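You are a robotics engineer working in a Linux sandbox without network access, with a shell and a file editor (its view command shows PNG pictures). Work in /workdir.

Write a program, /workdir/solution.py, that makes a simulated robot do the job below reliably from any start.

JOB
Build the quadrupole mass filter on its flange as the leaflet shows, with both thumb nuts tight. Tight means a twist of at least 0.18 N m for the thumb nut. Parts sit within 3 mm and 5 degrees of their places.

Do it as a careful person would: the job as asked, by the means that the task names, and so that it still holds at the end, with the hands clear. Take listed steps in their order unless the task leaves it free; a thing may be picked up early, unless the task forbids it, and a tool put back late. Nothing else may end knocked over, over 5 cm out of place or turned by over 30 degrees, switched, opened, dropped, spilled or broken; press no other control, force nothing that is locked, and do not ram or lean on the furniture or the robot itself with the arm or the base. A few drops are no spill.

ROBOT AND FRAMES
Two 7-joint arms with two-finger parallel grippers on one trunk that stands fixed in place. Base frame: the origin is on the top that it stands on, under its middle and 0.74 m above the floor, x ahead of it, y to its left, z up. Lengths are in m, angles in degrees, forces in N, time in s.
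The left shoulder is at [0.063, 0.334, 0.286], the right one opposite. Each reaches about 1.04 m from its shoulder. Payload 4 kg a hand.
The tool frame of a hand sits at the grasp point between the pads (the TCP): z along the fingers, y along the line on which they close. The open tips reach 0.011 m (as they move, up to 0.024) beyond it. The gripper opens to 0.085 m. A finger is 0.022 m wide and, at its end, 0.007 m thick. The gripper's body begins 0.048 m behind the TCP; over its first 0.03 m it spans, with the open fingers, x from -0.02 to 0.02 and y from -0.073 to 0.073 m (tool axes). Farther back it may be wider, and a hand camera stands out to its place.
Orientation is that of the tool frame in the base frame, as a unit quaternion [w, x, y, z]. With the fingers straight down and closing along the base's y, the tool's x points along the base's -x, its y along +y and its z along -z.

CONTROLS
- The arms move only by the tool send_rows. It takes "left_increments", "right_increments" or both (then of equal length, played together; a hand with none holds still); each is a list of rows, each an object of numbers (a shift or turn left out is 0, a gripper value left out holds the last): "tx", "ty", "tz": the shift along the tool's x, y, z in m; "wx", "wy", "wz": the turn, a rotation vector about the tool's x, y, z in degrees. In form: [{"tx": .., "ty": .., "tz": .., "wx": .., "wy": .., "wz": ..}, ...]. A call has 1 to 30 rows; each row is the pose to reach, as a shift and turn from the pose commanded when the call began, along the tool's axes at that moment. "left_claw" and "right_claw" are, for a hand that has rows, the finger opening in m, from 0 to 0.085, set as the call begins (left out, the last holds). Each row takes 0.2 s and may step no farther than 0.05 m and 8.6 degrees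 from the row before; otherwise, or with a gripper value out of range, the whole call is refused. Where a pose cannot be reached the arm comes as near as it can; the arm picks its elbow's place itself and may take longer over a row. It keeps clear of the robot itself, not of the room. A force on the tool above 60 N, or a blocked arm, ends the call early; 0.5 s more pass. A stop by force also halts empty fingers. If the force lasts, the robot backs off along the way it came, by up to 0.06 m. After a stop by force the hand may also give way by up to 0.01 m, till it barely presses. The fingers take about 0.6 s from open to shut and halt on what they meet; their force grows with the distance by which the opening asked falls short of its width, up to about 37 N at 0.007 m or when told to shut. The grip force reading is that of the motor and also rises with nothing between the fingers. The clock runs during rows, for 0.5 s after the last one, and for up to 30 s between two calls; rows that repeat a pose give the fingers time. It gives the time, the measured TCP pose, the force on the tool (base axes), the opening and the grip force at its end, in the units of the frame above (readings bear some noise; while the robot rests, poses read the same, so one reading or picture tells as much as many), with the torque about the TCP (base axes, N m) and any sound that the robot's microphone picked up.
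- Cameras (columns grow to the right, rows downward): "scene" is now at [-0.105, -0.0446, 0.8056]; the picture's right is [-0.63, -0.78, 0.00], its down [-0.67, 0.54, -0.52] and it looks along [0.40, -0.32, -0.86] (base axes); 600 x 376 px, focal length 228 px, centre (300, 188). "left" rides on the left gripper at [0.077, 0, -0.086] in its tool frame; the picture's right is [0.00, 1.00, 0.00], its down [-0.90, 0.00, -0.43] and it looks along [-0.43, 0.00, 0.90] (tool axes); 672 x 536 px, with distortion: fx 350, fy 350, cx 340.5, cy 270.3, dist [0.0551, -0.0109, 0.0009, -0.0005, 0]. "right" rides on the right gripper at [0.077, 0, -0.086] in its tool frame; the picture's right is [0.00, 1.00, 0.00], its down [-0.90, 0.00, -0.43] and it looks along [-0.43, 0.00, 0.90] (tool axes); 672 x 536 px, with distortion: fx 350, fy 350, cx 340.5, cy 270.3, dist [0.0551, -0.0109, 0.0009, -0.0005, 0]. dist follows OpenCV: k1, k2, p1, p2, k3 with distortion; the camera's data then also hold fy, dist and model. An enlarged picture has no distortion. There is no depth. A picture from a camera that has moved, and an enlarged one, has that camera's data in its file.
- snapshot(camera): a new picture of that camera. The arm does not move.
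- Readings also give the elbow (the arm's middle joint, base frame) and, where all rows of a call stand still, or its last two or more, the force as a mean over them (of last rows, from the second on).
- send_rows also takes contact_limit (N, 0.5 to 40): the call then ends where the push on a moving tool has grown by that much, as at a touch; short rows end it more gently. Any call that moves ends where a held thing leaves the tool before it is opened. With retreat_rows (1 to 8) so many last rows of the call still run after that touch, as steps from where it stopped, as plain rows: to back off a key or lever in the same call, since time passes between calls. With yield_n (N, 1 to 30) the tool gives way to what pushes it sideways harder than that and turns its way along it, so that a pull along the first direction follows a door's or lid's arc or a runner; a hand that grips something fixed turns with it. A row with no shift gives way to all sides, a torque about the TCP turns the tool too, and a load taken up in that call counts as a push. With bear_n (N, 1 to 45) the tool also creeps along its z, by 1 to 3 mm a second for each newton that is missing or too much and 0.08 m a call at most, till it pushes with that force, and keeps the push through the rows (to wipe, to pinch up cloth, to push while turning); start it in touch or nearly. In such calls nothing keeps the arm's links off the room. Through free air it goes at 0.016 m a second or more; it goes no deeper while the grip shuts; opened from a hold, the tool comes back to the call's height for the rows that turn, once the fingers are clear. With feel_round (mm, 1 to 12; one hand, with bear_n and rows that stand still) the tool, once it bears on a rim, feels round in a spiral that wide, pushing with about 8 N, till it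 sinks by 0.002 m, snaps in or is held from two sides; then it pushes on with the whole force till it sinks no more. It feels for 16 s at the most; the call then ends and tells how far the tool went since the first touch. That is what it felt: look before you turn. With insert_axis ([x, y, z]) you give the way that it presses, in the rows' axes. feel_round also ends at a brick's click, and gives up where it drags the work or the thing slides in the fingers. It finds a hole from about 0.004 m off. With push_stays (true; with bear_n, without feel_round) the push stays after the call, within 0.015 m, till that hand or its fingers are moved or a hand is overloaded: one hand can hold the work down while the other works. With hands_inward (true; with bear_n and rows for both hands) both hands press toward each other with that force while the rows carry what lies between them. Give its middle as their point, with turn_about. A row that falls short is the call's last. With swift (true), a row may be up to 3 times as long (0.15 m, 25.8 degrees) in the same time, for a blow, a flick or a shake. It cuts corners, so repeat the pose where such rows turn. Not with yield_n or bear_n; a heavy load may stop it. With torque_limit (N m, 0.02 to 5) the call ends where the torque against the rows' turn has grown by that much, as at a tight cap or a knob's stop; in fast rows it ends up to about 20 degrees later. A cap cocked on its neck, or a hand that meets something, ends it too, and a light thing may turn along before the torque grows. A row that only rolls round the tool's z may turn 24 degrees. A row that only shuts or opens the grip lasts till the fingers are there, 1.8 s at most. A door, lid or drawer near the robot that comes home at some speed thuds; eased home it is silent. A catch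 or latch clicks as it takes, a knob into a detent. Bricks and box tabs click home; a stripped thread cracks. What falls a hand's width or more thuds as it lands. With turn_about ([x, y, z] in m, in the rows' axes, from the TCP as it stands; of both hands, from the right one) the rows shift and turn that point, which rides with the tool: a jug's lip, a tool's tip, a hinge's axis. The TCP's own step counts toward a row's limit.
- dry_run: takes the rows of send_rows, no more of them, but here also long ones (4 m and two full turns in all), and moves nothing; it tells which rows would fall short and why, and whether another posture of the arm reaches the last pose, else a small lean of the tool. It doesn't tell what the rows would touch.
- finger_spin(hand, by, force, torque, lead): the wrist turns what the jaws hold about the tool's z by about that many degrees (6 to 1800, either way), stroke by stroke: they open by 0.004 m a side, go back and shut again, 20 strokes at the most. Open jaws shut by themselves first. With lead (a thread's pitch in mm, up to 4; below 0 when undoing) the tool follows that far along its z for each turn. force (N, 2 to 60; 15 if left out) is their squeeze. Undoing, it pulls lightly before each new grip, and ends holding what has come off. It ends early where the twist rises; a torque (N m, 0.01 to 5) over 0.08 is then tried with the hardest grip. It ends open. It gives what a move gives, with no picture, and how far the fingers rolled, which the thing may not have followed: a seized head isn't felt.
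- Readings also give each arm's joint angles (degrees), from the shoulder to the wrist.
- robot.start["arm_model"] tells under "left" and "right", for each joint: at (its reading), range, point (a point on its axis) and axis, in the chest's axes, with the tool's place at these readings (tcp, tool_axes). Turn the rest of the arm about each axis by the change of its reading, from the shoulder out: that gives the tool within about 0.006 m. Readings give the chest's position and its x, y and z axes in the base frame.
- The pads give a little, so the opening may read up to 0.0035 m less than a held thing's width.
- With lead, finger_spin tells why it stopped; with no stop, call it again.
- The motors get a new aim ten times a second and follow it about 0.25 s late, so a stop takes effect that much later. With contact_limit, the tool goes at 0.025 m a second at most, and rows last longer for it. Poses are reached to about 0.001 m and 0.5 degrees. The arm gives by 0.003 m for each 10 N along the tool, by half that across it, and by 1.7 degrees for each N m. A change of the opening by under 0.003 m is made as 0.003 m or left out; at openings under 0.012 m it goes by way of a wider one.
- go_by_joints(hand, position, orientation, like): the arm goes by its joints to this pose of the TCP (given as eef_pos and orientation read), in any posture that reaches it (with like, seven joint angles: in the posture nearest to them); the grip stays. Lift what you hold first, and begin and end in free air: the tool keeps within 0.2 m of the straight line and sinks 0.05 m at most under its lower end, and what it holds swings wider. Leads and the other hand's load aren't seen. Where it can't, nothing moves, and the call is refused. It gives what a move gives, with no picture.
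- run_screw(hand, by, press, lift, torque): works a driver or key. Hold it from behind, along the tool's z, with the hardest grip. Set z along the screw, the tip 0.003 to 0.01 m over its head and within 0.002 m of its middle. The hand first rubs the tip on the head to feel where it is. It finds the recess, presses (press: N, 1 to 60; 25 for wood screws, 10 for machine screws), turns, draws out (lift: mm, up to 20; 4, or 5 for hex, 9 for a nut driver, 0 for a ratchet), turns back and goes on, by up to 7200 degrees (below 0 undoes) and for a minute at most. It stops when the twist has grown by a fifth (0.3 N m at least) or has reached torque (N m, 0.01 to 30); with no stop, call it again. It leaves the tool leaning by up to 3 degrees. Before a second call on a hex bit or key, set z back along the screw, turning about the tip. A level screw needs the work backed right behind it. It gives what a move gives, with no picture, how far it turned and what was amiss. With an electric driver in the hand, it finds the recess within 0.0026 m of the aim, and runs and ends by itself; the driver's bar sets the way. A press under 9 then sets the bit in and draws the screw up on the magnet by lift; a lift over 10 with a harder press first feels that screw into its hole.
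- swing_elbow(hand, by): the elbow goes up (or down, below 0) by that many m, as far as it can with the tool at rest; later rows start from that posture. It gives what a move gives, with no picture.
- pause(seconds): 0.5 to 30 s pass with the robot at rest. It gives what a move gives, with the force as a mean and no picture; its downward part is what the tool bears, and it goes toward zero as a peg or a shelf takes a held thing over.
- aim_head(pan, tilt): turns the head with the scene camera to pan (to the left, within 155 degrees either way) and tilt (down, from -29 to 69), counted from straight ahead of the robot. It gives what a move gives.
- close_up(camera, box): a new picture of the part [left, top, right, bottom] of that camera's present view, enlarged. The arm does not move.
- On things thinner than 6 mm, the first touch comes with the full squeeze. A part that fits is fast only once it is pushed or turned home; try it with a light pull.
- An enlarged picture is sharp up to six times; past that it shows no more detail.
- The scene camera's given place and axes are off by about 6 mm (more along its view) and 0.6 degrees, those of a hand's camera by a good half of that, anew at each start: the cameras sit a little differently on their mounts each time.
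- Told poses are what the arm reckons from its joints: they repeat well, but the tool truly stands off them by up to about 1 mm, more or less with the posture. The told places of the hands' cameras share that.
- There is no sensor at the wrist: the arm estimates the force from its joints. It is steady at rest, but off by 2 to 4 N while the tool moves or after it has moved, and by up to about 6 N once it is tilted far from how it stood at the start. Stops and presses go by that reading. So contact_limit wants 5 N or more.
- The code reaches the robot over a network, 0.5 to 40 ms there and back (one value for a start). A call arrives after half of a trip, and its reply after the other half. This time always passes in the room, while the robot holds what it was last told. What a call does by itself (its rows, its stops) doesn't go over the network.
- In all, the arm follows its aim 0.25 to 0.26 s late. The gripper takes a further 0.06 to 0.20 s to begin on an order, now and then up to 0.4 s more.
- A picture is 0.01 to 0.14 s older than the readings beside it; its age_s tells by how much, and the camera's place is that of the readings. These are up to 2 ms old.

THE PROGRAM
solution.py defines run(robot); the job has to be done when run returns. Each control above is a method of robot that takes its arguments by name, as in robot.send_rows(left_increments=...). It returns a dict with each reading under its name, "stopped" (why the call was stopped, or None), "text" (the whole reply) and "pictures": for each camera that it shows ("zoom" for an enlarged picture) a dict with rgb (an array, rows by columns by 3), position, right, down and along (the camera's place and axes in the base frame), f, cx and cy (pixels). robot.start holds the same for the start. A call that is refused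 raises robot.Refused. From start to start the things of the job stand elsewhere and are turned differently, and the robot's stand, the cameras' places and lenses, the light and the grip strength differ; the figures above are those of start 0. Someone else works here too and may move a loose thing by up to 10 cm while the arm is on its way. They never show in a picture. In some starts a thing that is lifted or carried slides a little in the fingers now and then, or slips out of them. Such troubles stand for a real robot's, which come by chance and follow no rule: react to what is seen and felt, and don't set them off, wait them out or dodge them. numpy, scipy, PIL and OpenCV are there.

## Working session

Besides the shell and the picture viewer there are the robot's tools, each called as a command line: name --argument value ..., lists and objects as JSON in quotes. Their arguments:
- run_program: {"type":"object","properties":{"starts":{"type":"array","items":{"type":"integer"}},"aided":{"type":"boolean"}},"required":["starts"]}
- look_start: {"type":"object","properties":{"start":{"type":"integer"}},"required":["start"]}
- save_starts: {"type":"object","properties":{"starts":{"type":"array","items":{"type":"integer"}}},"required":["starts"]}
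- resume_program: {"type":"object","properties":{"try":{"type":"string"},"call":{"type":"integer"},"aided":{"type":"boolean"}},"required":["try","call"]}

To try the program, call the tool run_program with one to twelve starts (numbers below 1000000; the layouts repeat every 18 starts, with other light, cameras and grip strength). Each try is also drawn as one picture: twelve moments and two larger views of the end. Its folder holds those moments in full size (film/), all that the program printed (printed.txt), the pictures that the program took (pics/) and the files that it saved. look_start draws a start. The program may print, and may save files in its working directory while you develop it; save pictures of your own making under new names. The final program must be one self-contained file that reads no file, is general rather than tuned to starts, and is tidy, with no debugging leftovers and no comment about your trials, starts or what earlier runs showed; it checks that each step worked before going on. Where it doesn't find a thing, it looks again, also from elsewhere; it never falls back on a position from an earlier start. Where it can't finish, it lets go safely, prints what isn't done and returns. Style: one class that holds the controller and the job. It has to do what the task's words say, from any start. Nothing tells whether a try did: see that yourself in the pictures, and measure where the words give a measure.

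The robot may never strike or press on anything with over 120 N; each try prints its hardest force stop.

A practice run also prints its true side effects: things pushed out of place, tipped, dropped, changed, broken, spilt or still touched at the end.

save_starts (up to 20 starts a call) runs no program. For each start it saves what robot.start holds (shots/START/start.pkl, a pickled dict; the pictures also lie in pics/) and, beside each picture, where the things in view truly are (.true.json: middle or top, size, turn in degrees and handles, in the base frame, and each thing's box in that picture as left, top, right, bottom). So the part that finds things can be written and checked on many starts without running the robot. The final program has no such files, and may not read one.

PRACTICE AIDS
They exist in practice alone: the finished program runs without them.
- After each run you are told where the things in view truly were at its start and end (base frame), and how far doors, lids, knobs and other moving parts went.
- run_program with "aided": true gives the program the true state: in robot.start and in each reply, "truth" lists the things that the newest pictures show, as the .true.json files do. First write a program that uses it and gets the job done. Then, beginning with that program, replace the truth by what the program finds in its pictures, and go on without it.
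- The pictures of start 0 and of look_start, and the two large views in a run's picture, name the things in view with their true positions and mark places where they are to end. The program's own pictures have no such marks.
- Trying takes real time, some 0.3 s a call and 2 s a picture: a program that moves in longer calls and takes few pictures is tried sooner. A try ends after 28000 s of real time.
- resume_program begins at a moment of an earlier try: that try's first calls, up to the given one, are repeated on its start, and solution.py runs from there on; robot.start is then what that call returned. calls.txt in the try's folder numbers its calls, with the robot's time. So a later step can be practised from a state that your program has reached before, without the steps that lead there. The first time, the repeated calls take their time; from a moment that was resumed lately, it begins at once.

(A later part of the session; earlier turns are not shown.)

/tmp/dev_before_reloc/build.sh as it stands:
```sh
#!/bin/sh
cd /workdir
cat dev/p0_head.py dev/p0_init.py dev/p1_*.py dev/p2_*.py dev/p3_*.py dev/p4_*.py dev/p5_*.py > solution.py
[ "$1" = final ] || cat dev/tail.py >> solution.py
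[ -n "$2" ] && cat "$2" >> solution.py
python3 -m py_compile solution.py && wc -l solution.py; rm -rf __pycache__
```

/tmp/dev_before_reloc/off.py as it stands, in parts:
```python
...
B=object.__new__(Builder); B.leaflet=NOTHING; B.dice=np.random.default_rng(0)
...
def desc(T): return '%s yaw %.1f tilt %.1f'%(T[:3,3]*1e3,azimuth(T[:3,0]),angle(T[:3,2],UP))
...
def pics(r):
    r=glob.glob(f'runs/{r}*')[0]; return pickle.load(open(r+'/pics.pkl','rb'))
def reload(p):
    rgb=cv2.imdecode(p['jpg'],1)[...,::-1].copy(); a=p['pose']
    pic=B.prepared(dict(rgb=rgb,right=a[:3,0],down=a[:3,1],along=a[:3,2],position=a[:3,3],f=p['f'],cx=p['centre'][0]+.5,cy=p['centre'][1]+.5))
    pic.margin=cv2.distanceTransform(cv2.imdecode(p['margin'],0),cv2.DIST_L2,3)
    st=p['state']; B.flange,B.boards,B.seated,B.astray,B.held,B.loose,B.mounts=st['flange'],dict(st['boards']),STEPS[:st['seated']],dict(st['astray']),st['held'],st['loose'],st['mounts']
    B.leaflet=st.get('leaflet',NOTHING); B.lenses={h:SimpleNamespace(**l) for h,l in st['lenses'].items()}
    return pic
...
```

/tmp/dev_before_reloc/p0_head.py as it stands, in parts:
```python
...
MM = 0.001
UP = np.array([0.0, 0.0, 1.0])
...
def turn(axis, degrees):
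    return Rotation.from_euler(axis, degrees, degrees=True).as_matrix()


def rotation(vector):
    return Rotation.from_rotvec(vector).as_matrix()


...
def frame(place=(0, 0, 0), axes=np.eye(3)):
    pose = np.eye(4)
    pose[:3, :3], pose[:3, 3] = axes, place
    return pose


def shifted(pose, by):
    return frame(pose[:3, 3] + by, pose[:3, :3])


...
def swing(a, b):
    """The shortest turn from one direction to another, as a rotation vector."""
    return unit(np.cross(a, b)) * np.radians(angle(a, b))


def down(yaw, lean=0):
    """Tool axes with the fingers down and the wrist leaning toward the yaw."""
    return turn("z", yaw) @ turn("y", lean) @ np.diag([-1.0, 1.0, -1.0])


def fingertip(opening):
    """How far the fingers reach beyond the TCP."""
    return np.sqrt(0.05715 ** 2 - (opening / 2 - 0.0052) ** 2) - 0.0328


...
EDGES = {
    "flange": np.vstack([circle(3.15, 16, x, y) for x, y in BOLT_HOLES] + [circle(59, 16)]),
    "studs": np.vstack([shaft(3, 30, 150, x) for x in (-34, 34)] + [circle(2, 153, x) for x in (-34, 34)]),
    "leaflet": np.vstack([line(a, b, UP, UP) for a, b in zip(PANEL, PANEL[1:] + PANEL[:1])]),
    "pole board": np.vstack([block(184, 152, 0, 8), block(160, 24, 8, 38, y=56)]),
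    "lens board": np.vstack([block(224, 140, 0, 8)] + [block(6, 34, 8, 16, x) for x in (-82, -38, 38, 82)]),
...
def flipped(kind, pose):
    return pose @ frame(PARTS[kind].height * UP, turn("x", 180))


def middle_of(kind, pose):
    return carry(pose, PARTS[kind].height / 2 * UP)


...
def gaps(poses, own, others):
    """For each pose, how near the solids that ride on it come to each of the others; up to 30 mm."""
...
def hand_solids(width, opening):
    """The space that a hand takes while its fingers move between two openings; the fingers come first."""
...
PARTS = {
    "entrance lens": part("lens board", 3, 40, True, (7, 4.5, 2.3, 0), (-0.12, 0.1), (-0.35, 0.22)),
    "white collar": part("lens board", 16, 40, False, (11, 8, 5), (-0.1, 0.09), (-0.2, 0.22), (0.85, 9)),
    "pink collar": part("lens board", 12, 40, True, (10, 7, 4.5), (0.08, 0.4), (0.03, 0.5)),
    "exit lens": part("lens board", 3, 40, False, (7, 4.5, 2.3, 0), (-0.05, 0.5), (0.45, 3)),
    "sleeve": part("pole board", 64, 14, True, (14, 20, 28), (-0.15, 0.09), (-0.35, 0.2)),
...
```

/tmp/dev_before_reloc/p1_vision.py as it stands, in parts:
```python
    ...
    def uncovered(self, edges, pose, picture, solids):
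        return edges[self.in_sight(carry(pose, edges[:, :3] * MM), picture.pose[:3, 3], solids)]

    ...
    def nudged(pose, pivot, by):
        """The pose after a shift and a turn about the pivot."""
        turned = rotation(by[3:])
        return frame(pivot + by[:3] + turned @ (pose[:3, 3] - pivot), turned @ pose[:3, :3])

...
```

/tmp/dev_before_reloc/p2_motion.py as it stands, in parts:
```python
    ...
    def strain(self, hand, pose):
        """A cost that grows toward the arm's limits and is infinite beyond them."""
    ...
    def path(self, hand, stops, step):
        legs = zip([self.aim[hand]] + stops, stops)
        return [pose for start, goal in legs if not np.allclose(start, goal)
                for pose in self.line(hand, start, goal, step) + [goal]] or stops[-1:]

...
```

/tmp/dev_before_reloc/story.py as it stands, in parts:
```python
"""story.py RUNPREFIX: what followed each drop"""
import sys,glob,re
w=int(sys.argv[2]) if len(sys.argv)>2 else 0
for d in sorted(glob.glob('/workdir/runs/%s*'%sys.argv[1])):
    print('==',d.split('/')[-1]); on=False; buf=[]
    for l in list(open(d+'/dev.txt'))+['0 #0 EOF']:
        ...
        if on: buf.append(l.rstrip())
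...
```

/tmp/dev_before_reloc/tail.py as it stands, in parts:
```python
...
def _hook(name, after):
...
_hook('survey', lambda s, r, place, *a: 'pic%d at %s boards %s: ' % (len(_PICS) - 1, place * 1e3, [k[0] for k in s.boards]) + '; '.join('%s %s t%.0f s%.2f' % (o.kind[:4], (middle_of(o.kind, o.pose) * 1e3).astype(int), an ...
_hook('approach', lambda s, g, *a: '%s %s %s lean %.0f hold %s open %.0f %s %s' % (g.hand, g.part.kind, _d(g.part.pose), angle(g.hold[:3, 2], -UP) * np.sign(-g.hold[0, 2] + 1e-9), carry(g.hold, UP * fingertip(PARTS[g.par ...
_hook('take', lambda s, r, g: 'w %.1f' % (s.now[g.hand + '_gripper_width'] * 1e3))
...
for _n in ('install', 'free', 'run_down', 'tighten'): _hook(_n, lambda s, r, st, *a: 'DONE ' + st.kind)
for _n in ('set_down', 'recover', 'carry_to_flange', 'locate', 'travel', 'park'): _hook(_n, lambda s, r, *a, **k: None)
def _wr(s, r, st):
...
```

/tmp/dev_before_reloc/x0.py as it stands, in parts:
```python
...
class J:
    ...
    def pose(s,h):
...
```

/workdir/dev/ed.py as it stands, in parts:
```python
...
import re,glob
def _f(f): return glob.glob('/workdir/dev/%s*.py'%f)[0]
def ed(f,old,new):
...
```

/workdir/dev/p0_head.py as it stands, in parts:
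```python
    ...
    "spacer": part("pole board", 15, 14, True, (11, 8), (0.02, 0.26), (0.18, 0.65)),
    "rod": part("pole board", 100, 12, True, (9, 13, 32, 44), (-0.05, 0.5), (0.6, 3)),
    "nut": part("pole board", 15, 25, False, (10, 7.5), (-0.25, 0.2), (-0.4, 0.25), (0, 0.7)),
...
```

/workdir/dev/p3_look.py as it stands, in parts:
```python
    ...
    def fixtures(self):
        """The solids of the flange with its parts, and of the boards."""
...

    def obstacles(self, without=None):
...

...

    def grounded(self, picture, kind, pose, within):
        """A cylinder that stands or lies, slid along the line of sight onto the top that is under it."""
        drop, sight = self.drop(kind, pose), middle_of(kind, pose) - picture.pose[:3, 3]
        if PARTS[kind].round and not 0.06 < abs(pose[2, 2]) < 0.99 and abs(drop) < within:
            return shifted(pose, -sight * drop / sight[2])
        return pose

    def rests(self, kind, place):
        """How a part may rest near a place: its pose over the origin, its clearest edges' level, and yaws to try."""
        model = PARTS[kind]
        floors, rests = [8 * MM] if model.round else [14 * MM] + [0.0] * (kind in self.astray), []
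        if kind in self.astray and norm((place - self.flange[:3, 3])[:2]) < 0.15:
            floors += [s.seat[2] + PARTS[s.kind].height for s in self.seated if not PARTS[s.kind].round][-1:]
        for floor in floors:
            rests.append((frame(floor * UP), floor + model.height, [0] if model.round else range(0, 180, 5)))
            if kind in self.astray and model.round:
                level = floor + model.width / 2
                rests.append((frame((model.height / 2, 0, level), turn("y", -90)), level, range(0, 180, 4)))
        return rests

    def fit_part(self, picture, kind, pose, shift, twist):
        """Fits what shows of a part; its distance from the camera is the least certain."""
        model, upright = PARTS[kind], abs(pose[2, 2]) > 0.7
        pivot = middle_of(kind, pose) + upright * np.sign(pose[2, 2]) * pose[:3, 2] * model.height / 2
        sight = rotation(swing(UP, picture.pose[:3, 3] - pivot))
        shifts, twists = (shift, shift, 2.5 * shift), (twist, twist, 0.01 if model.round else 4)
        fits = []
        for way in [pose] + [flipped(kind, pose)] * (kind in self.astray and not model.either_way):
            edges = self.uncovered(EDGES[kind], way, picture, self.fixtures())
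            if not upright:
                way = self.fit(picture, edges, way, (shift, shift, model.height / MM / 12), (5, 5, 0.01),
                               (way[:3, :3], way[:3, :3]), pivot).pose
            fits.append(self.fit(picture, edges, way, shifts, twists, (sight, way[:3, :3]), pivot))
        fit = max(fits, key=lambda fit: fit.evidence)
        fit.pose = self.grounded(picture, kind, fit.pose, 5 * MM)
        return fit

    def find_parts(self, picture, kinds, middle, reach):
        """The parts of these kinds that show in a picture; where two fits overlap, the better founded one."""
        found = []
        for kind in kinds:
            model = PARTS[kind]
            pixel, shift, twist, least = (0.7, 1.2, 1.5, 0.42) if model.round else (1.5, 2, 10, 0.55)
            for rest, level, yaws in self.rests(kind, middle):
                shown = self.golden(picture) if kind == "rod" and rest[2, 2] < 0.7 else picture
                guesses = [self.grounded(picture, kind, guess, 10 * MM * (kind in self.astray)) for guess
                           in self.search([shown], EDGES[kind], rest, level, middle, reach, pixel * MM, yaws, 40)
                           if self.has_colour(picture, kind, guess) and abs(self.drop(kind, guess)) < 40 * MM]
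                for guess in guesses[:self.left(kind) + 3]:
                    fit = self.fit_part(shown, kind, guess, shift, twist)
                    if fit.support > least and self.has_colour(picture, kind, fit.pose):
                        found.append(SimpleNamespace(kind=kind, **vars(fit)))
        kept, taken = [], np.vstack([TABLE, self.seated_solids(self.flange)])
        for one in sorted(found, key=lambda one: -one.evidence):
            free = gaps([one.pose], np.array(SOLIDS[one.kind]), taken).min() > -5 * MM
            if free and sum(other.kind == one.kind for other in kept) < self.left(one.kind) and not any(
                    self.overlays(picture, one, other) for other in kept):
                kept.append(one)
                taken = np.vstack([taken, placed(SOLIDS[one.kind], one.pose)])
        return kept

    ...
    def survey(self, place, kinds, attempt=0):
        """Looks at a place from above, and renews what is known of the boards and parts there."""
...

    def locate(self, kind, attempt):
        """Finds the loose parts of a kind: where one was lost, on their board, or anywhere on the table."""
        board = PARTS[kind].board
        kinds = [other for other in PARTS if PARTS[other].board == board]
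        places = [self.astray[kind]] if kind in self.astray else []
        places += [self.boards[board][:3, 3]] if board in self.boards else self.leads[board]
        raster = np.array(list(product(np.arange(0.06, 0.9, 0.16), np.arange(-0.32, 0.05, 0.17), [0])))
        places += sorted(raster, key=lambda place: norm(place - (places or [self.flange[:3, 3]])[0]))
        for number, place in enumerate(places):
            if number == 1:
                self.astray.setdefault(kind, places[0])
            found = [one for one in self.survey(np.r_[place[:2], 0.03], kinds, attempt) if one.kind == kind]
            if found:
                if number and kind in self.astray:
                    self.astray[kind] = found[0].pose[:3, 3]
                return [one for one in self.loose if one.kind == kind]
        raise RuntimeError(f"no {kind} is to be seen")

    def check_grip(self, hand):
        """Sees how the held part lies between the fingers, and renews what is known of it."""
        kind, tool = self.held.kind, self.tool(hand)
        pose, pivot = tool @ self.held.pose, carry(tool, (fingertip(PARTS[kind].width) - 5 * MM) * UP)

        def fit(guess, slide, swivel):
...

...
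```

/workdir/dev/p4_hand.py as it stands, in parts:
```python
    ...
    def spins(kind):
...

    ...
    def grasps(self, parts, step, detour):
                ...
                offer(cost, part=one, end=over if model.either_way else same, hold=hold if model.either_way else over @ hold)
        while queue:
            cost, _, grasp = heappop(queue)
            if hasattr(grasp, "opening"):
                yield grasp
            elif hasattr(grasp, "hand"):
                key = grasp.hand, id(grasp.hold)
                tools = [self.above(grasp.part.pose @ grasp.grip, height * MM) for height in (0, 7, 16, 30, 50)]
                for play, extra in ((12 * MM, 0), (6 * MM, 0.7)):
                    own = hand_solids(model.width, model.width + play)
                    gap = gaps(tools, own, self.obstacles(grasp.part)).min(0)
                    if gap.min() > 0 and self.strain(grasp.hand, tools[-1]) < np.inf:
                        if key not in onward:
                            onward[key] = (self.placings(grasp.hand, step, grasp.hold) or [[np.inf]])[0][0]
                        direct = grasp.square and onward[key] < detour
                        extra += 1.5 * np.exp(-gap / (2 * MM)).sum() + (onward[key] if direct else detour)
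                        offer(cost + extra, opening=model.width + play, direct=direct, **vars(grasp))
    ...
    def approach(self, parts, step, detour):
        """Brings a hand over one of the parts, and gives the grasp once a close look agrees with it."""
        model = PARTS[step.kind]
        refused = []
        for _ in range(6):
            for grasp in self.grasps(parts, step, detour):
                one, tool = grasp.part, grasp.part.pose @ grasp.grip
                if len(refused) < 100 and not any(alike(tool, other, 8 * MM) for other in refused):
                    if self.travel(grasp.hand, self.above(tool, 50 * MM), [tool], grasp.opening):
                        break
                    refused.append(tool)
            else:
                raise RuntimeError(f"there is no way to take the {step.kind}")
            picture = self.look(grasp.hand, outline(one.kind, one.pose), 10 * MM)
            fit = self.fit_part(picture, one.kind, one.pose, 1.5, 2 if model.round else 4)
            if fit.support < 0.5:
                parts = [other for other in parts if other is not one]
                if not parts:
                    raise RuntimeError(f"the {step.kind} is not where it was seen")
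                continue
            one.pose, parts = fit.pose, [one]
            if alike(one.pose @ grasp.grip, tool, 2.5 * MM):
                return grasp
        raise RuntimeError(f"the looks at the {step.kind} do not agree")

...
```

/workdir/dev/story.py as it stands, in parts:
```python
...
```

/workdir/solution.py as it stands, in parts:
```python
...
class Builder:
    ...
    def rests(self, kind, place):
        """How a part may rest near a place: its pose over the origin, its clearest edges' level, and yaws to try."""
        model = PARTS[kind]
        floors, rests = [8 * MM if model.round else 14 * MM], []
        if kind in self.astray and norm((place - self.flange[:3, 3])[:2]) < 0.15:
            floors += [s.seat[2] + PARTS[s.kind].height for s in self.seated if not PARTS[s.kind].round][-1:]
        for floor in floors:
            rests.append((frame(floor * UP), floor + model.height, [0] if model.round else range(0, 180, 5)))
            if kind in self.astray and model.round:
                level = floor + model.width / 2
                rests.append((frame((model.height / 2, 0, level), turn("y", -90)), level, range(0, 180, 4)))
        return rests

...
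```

View /workdir/view/a.png

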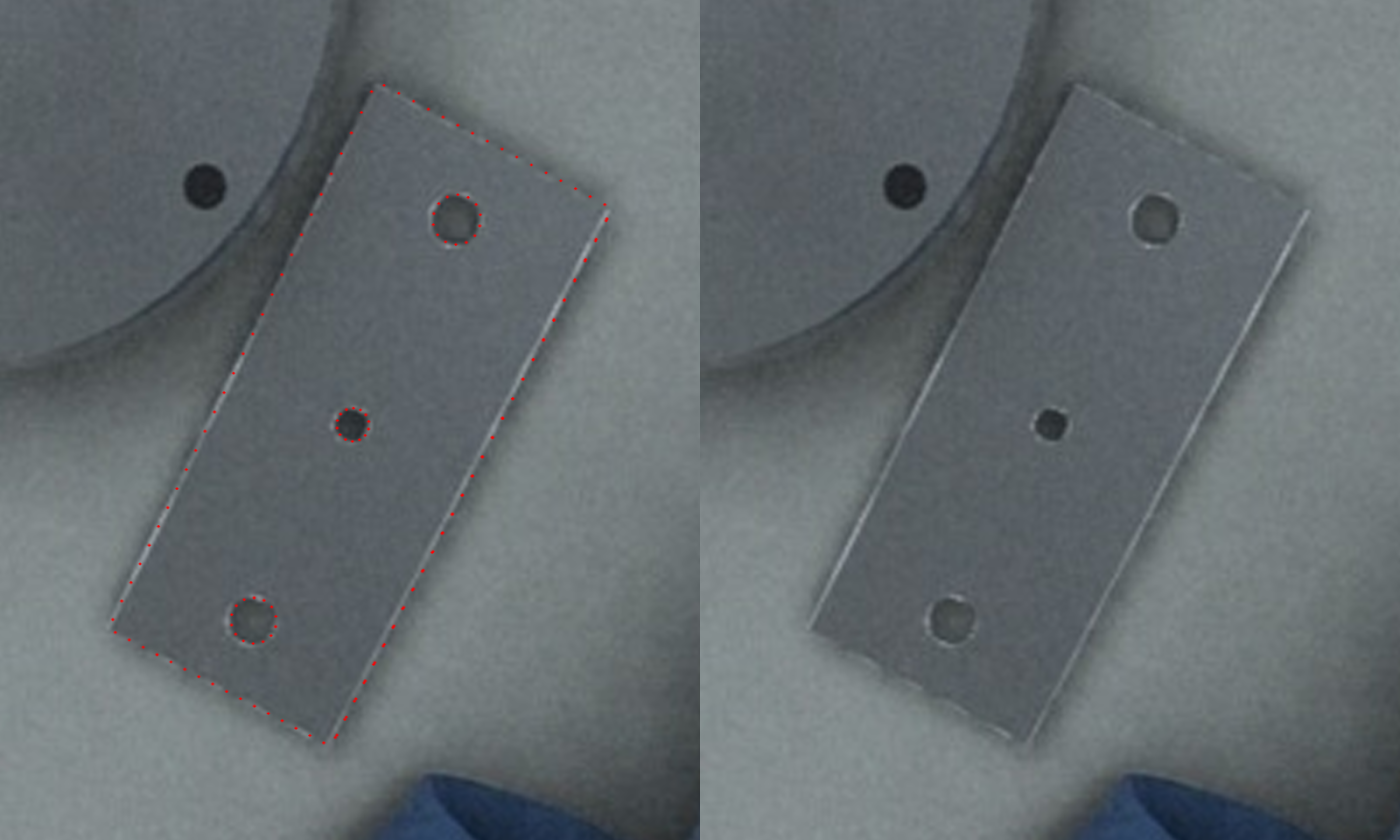

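```bash
cd /workdir; cat > /tmp/e.py <<'E'
import sys; sys.path.insert(0,'/workdir/dev'); from ed import *
ed('p3','''        floors, rests = [8 * MM] if model.round else [14 * MM] + [0.0] * (kind in self.astray), []
''','''        floors, rests = [8 * MM if model.round else 14 * MM], []
''')
sub('p3','grounded','''    def grounded(self, picture, kind, pose, within):
        """A part that stands or lies level, slid along the line of sight onto the top that is under it."""
        drop, sight = self.drop(kind, pose), middle_of(kind, pose) - picture.pose[:3, 3]
        if not 0.06 < abs(pose[2, 2]) < 0.99 and abs(drop) < within:
            return shifted(pose, -sight * drop / sight[2])
        return pose
''')
sub('p3','fit_part','''    def fit_part(self, picture, kind, pose, shift, twist):
        """Fits what shows of a part; its distance from the camera is the least certain.

        A part that has gone astray may be upside down, and a plate is then likeliest to lie flat.
        """
        model, upright, astray = PARTS[kind], abs(pose[2, 2]) > 0.7, kind in self.astray
        pivot = middle_of(kind, pose) + upright * np.sign(pose[2, 2]) * pose[:3, 2] * model.height / 2
        sight = rotation(swing(UP, picture.pose[:3, 3] - pivot))
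        shifts, twists = (shift, shift, 2.5 * shift), (twist, twist, 0.01 if model.round else 4)
        fits = []
        for way in [pose] + [flipped(kind, pose)] * (astray and not model.either_way):
            edges = self.uncovered(EDGES[kind], way, picture, self.fixtures())
            if not upright:
                way = self.fit(picture, edges, way, (shift, shift, model.height / MM / 12), (5, 5, 0.01),
                               (way[:3, :3], way[:3, :3]), pivot).pose
            fits.append(self.fit(picture, edges, way, shifts, twists, (sight, way[:3, :3]), pivot))
            if model.round:
                fits[-1].pose = self.grounded(picture, kind, fits[-1].pose, 5 * MM)
            elif astray:
                flat = self.nudged(way, pivot, np.r_[0, 0, 0, swing(way[:3, 2], way[2, 2] * UP)])
                flat = self.grounded(picture, kind, flat, 20 * MM)
                fits.append(self.fit(picture, edges, flat, (shift, shift, 0.3), (0.2, 0.2, 4)))
                fits[-1].evidence *= 1.15
        return max(fits, key=lambda fit: fit.evidence)
''')
ed('p3','''                guesses = [self.grounded(picture, kind, guess, 10 * MM * (kind in self.astray)) for guess
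''','''                guesses = [self.grounded(picture, kind, guess, 10 * MM * (model.round and kind in self.astray)) for guess
''')
sub('p3','locate','''    def locate(self, kind, attempt):
        """Finds the loose parts of a kind: where one was lost, on their board, or anywhere on the table.

        With each second attempt it looks at one more place before it settles for what it has seen.
        """
        board = PARTS[kind].board
        kinds = [other for other in PARTS if PARTS[other].board == board]
        places = [self.astray[kind]] if kind in self.astray else []
        places += [self.boards[board][:3, 3]] if board in self.boards else self.leads[board]
        raster = np.array(list(product(np.arange(0.06, 0.9, 0.16), np.arange(-0.32, 0.05, 0.17), [0])))
        places += sorted(raster, key=lambda place: norm(place - (places or [self.flange[:3, 3]])[0]))
        for number, place in enumerate(places):
            if number == 1:
                self.astray.setdefault(kind, places[0])
            self.survey(np.r_[place[:2], 0.03], kinds, attempt)
            known = [one for one in self.loose if one.kind == kind]
            if known and number >= attempt // 2:
                if number:
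                    self.astray[kind] = max(known, key=lambda one: one.merit).pose[:3, 3]
                return known
        raise RuntimeError(f"no {kind} is to be seen")
''')
ed('p4','''            if fit.support < 0.5:
                parts = [other for other in parts if other is not one]
''','''            if fit.support < (0.5 if abs(one.pose[2, 2]) > 0.7 else 0.58):
                parts, self.loose = ([other for other in group if other is not one] for group in (parts, self.loose))
''')
E
python3 /tmp/e.py; cat > /tmp/a.py <<'E'
exec(open('/workdir/dev/off.py').read())
B.parked={'left'}
for r,n,kind in [('022_start0',107,'exit lens'),('022_start0',109,'exit lens')]+[('022_start3',n,'entrance lens') for n in (20,29,38,47,55,64)]:
    p=pics(r)[n]; pic=reload(p); t=time.time()
    place=np.r_[pic.pose[:2,3]+pic.pose[:2,2]*(pic.pose[2,3]-.03)/-pic.pose[2,2],.03]
    f=B.find_parts(pic,[kind],place,.18)
    print(r,n,[(desc(o.pose),round(o.support,2)) for o in f],'%.1fs'%(time.time()-t))
p=pics('022_start3')[57]; pic=reload(p); o=[o for o in B.loose if o.kind=='entrance lens'][0]; f=B.fit_part(pic,'entrance lens',frame((.356,-.102,.008),turn('z',35)@turn('x',7)),1.5,4); print(desc(f.pose),f.support)
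p=pics('022_start6')[95]; pic=reload(p); kind='rod'
place=np.r_[pic.pose[:2,3]+pic.pose[:2,2]*(pic.pose[2,3]-.03)/-pic.pose[2,2],.03]
B.loose=B.find_parts(pic,['rod','spacer','nut'],place,.18); one=[o for o in B.loose if o.kind=='rod'][0]
print([(o.kind,desc(o.pose)) for o in B.loose]); ob=B.obstacles(one)
for z in range(5,100,6):
    tip=np.array([-.002,0,z*MM]); 
    for sp in B.spins('rod'):
        T=one.pose@sp@frame(tip-down(0,90)[:,2]*fingertip(.012),down(0,90))
        if T[2,2]<-.99:
            g=gaps([T],hand_solids(.012,.018),ob)[0]; print(z,g.min()*1e3,g.argmin(),ob[g.argmin()][[0,1,2,12,13,14,15]]*1e3,B.strain('right',T))
E
python3 /tmp/a.py
```

```text
022_start0 107 [('[228.62 -93.5    0.  ] yaw 167.3 tilt 0.0', np.float64(0.71))] 1.4s
022_start0 109 [('[228.09 -93.85   0.  ] yaw 167.1 tilt 0.0', np.float64(0.73))] 1.4s
022_start3 20 [('[ 356.92 -102.45    0.  ] yaw 35.4 tilt 0.0', np.float64(0.74))] 0.7s
022_start3 29 [('[ 356.97 -102.67    0.02] yaw 35.2 tilt 0.0', np.float64(0.75))] 0.8s
022_start3 38 [('[ 356.83 -102.43    0.  ] yaw 35.4 tilt 0.0', np.float64(0.73))] 0.7s
022_start3 47 [('[ 356.94 -102.54    0.02] yaw 35.1 tilt 0.0', np.float64(0.73))] 0.8s
022_start3 55 [('[ 356.82 -102.68    0.03] yaw 35.3 tilt 0.0', np.float64(0.79))] 0.8s
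022_start3 64 [('[ 356.8  -102.45    0.02] yaw 35.4 tilt 0.0', np.float64(0.76))] 0.8s
[ 357.17 -102.69   -0.23] yaw 35.7 tilt 0.0 0.6841907513998234
[('nut', '[ 793.85 -210.87    7.34] yaw 0.0 tilt 0.5'), ('nut', '[ 760.6  -252.71    7.34] yaw -0.0 tilt 0.4'), ('spacer', '[ 754.78 -177.98    7.34] yaw 0.0 tilt 0.2'), ('spacer', '[ 716.81 -203.39    7.34] yaw 0.0 tilt 0.6'), ('rod', '[ 776.53 -193.91   12.98] yaw 20.4 tilt 89.6')]
5 -5.8818524865208826 26 [ 793.9  -210.9    14.84    0.      0.      7.5    12.8 ] inf
11 -1.248772671135429 26 [ 793.9  -210.9    14.84    0.      0.      7.5    12.8 ] inf
17 -0.8968040954215909 28 [ 754.8  -178.01   14.84    0.      0.      7.5     7.  ] inf
23 -0.8968040877146535 28 [ 754.8  -178.01   14.84    0.      0.      7.5     7.  ] inf
29 -5.850797077298363 23 [ 745.69 -217.29   13.34    0.      0.      6.      3.  ] inf
35 -7.793142471293559 23 [ 745.69 -217.29   13.34    0.      0.      6.      3.  ] inf
41 -7.793142463586375 23 [ 745.69 -217.29   13.34    0.      0.      6.      3.  ] inf
47 -5.911856793402075 29 [ 716.89 -203.39   14.84    0.      0.      7.5     7.  ] inf
53 -10.95674758782576 29 [ 716.89 -203.39   14.84    0.      0.      7.5     7.  ] inf
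59 -10.958456038757504 29 [ 716.89 -203.39   14.84    0.      0.      7.5     7.  ] inf
65 -10.958456030503502 29 [ 716.89 -203.39   14.84    0.      0.      7.5     7.  ] inf
71 -6.105672410061167 29 [ 716.89 -203.39   14.84    0.      0.      7.5     7.  ] inf
77 -5.763447184243925 21 [ 731.47 -158.8    22.15   80.     12.     15.      0.  ] inf
83 -5.720676933781447 21 [ 731.47 -158.8    22.15   80.     12.     15.      0.  ] inf
89 -5.677906683318966 21 [ 731.47 -158.8    22.15   80.     12.     15.      0.  ] inf
95 -5.6351364328564735 21 [ 731.47 -158.8    22.15   80.     12.     15.      0.  ] inf
```

```bash
cd /workdir; cat > /tmp/e.py <<'E'
import sys; sys.path.insert(0,'/workdir/dev'); from ed import *
ed('p4','((12 * MM, 0), (6 * MM, 0.7))','((12 * MM, 0), (6 * MM, 0.7), (3.5 * MM, 2.5))')
ed('p0_head','(9, 13, 32, 44)','(9, 13, 21, 32, 44)')
s=open('/workdir/dev/tail.py').read()
s=s.replace("_hook('approach', lambda s, g, *a: '%s %s %s lean","_hook('approach', lambda s, g, *a, **k: ('' if g.direct else 'DETOUR ') + '%s %s %s lean")
s=s.replace("for _n in ('set_down', 'recover',","_hook('set_down', lambda s, r: str({k: v * 1e3 for k, v in s.astray.items()}))\nfor _n in ('recover',")
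open('/workdir/dev/tail.py','w').write(s)
s=open('/workdir/dev/story.py').read()
s=s.replace("ap=[re.sub(r'.*approach \\w+ ','',x)","ap=[re.sub(r'.*approach ','',x)").replace("re.sub(r'\\s+',' ',ap[0]) if ap else ''","' > '.join(re.sub(r'\\s+',' ',a) for a in ap[:3])")
open('/workdir/dev/story.py','w').write(s)
E
python3 /tmp/e.py; dev/build.sh dev dev/chaos.py; rm -rf runs/*/pics
```

```text
1484 solution.py
```

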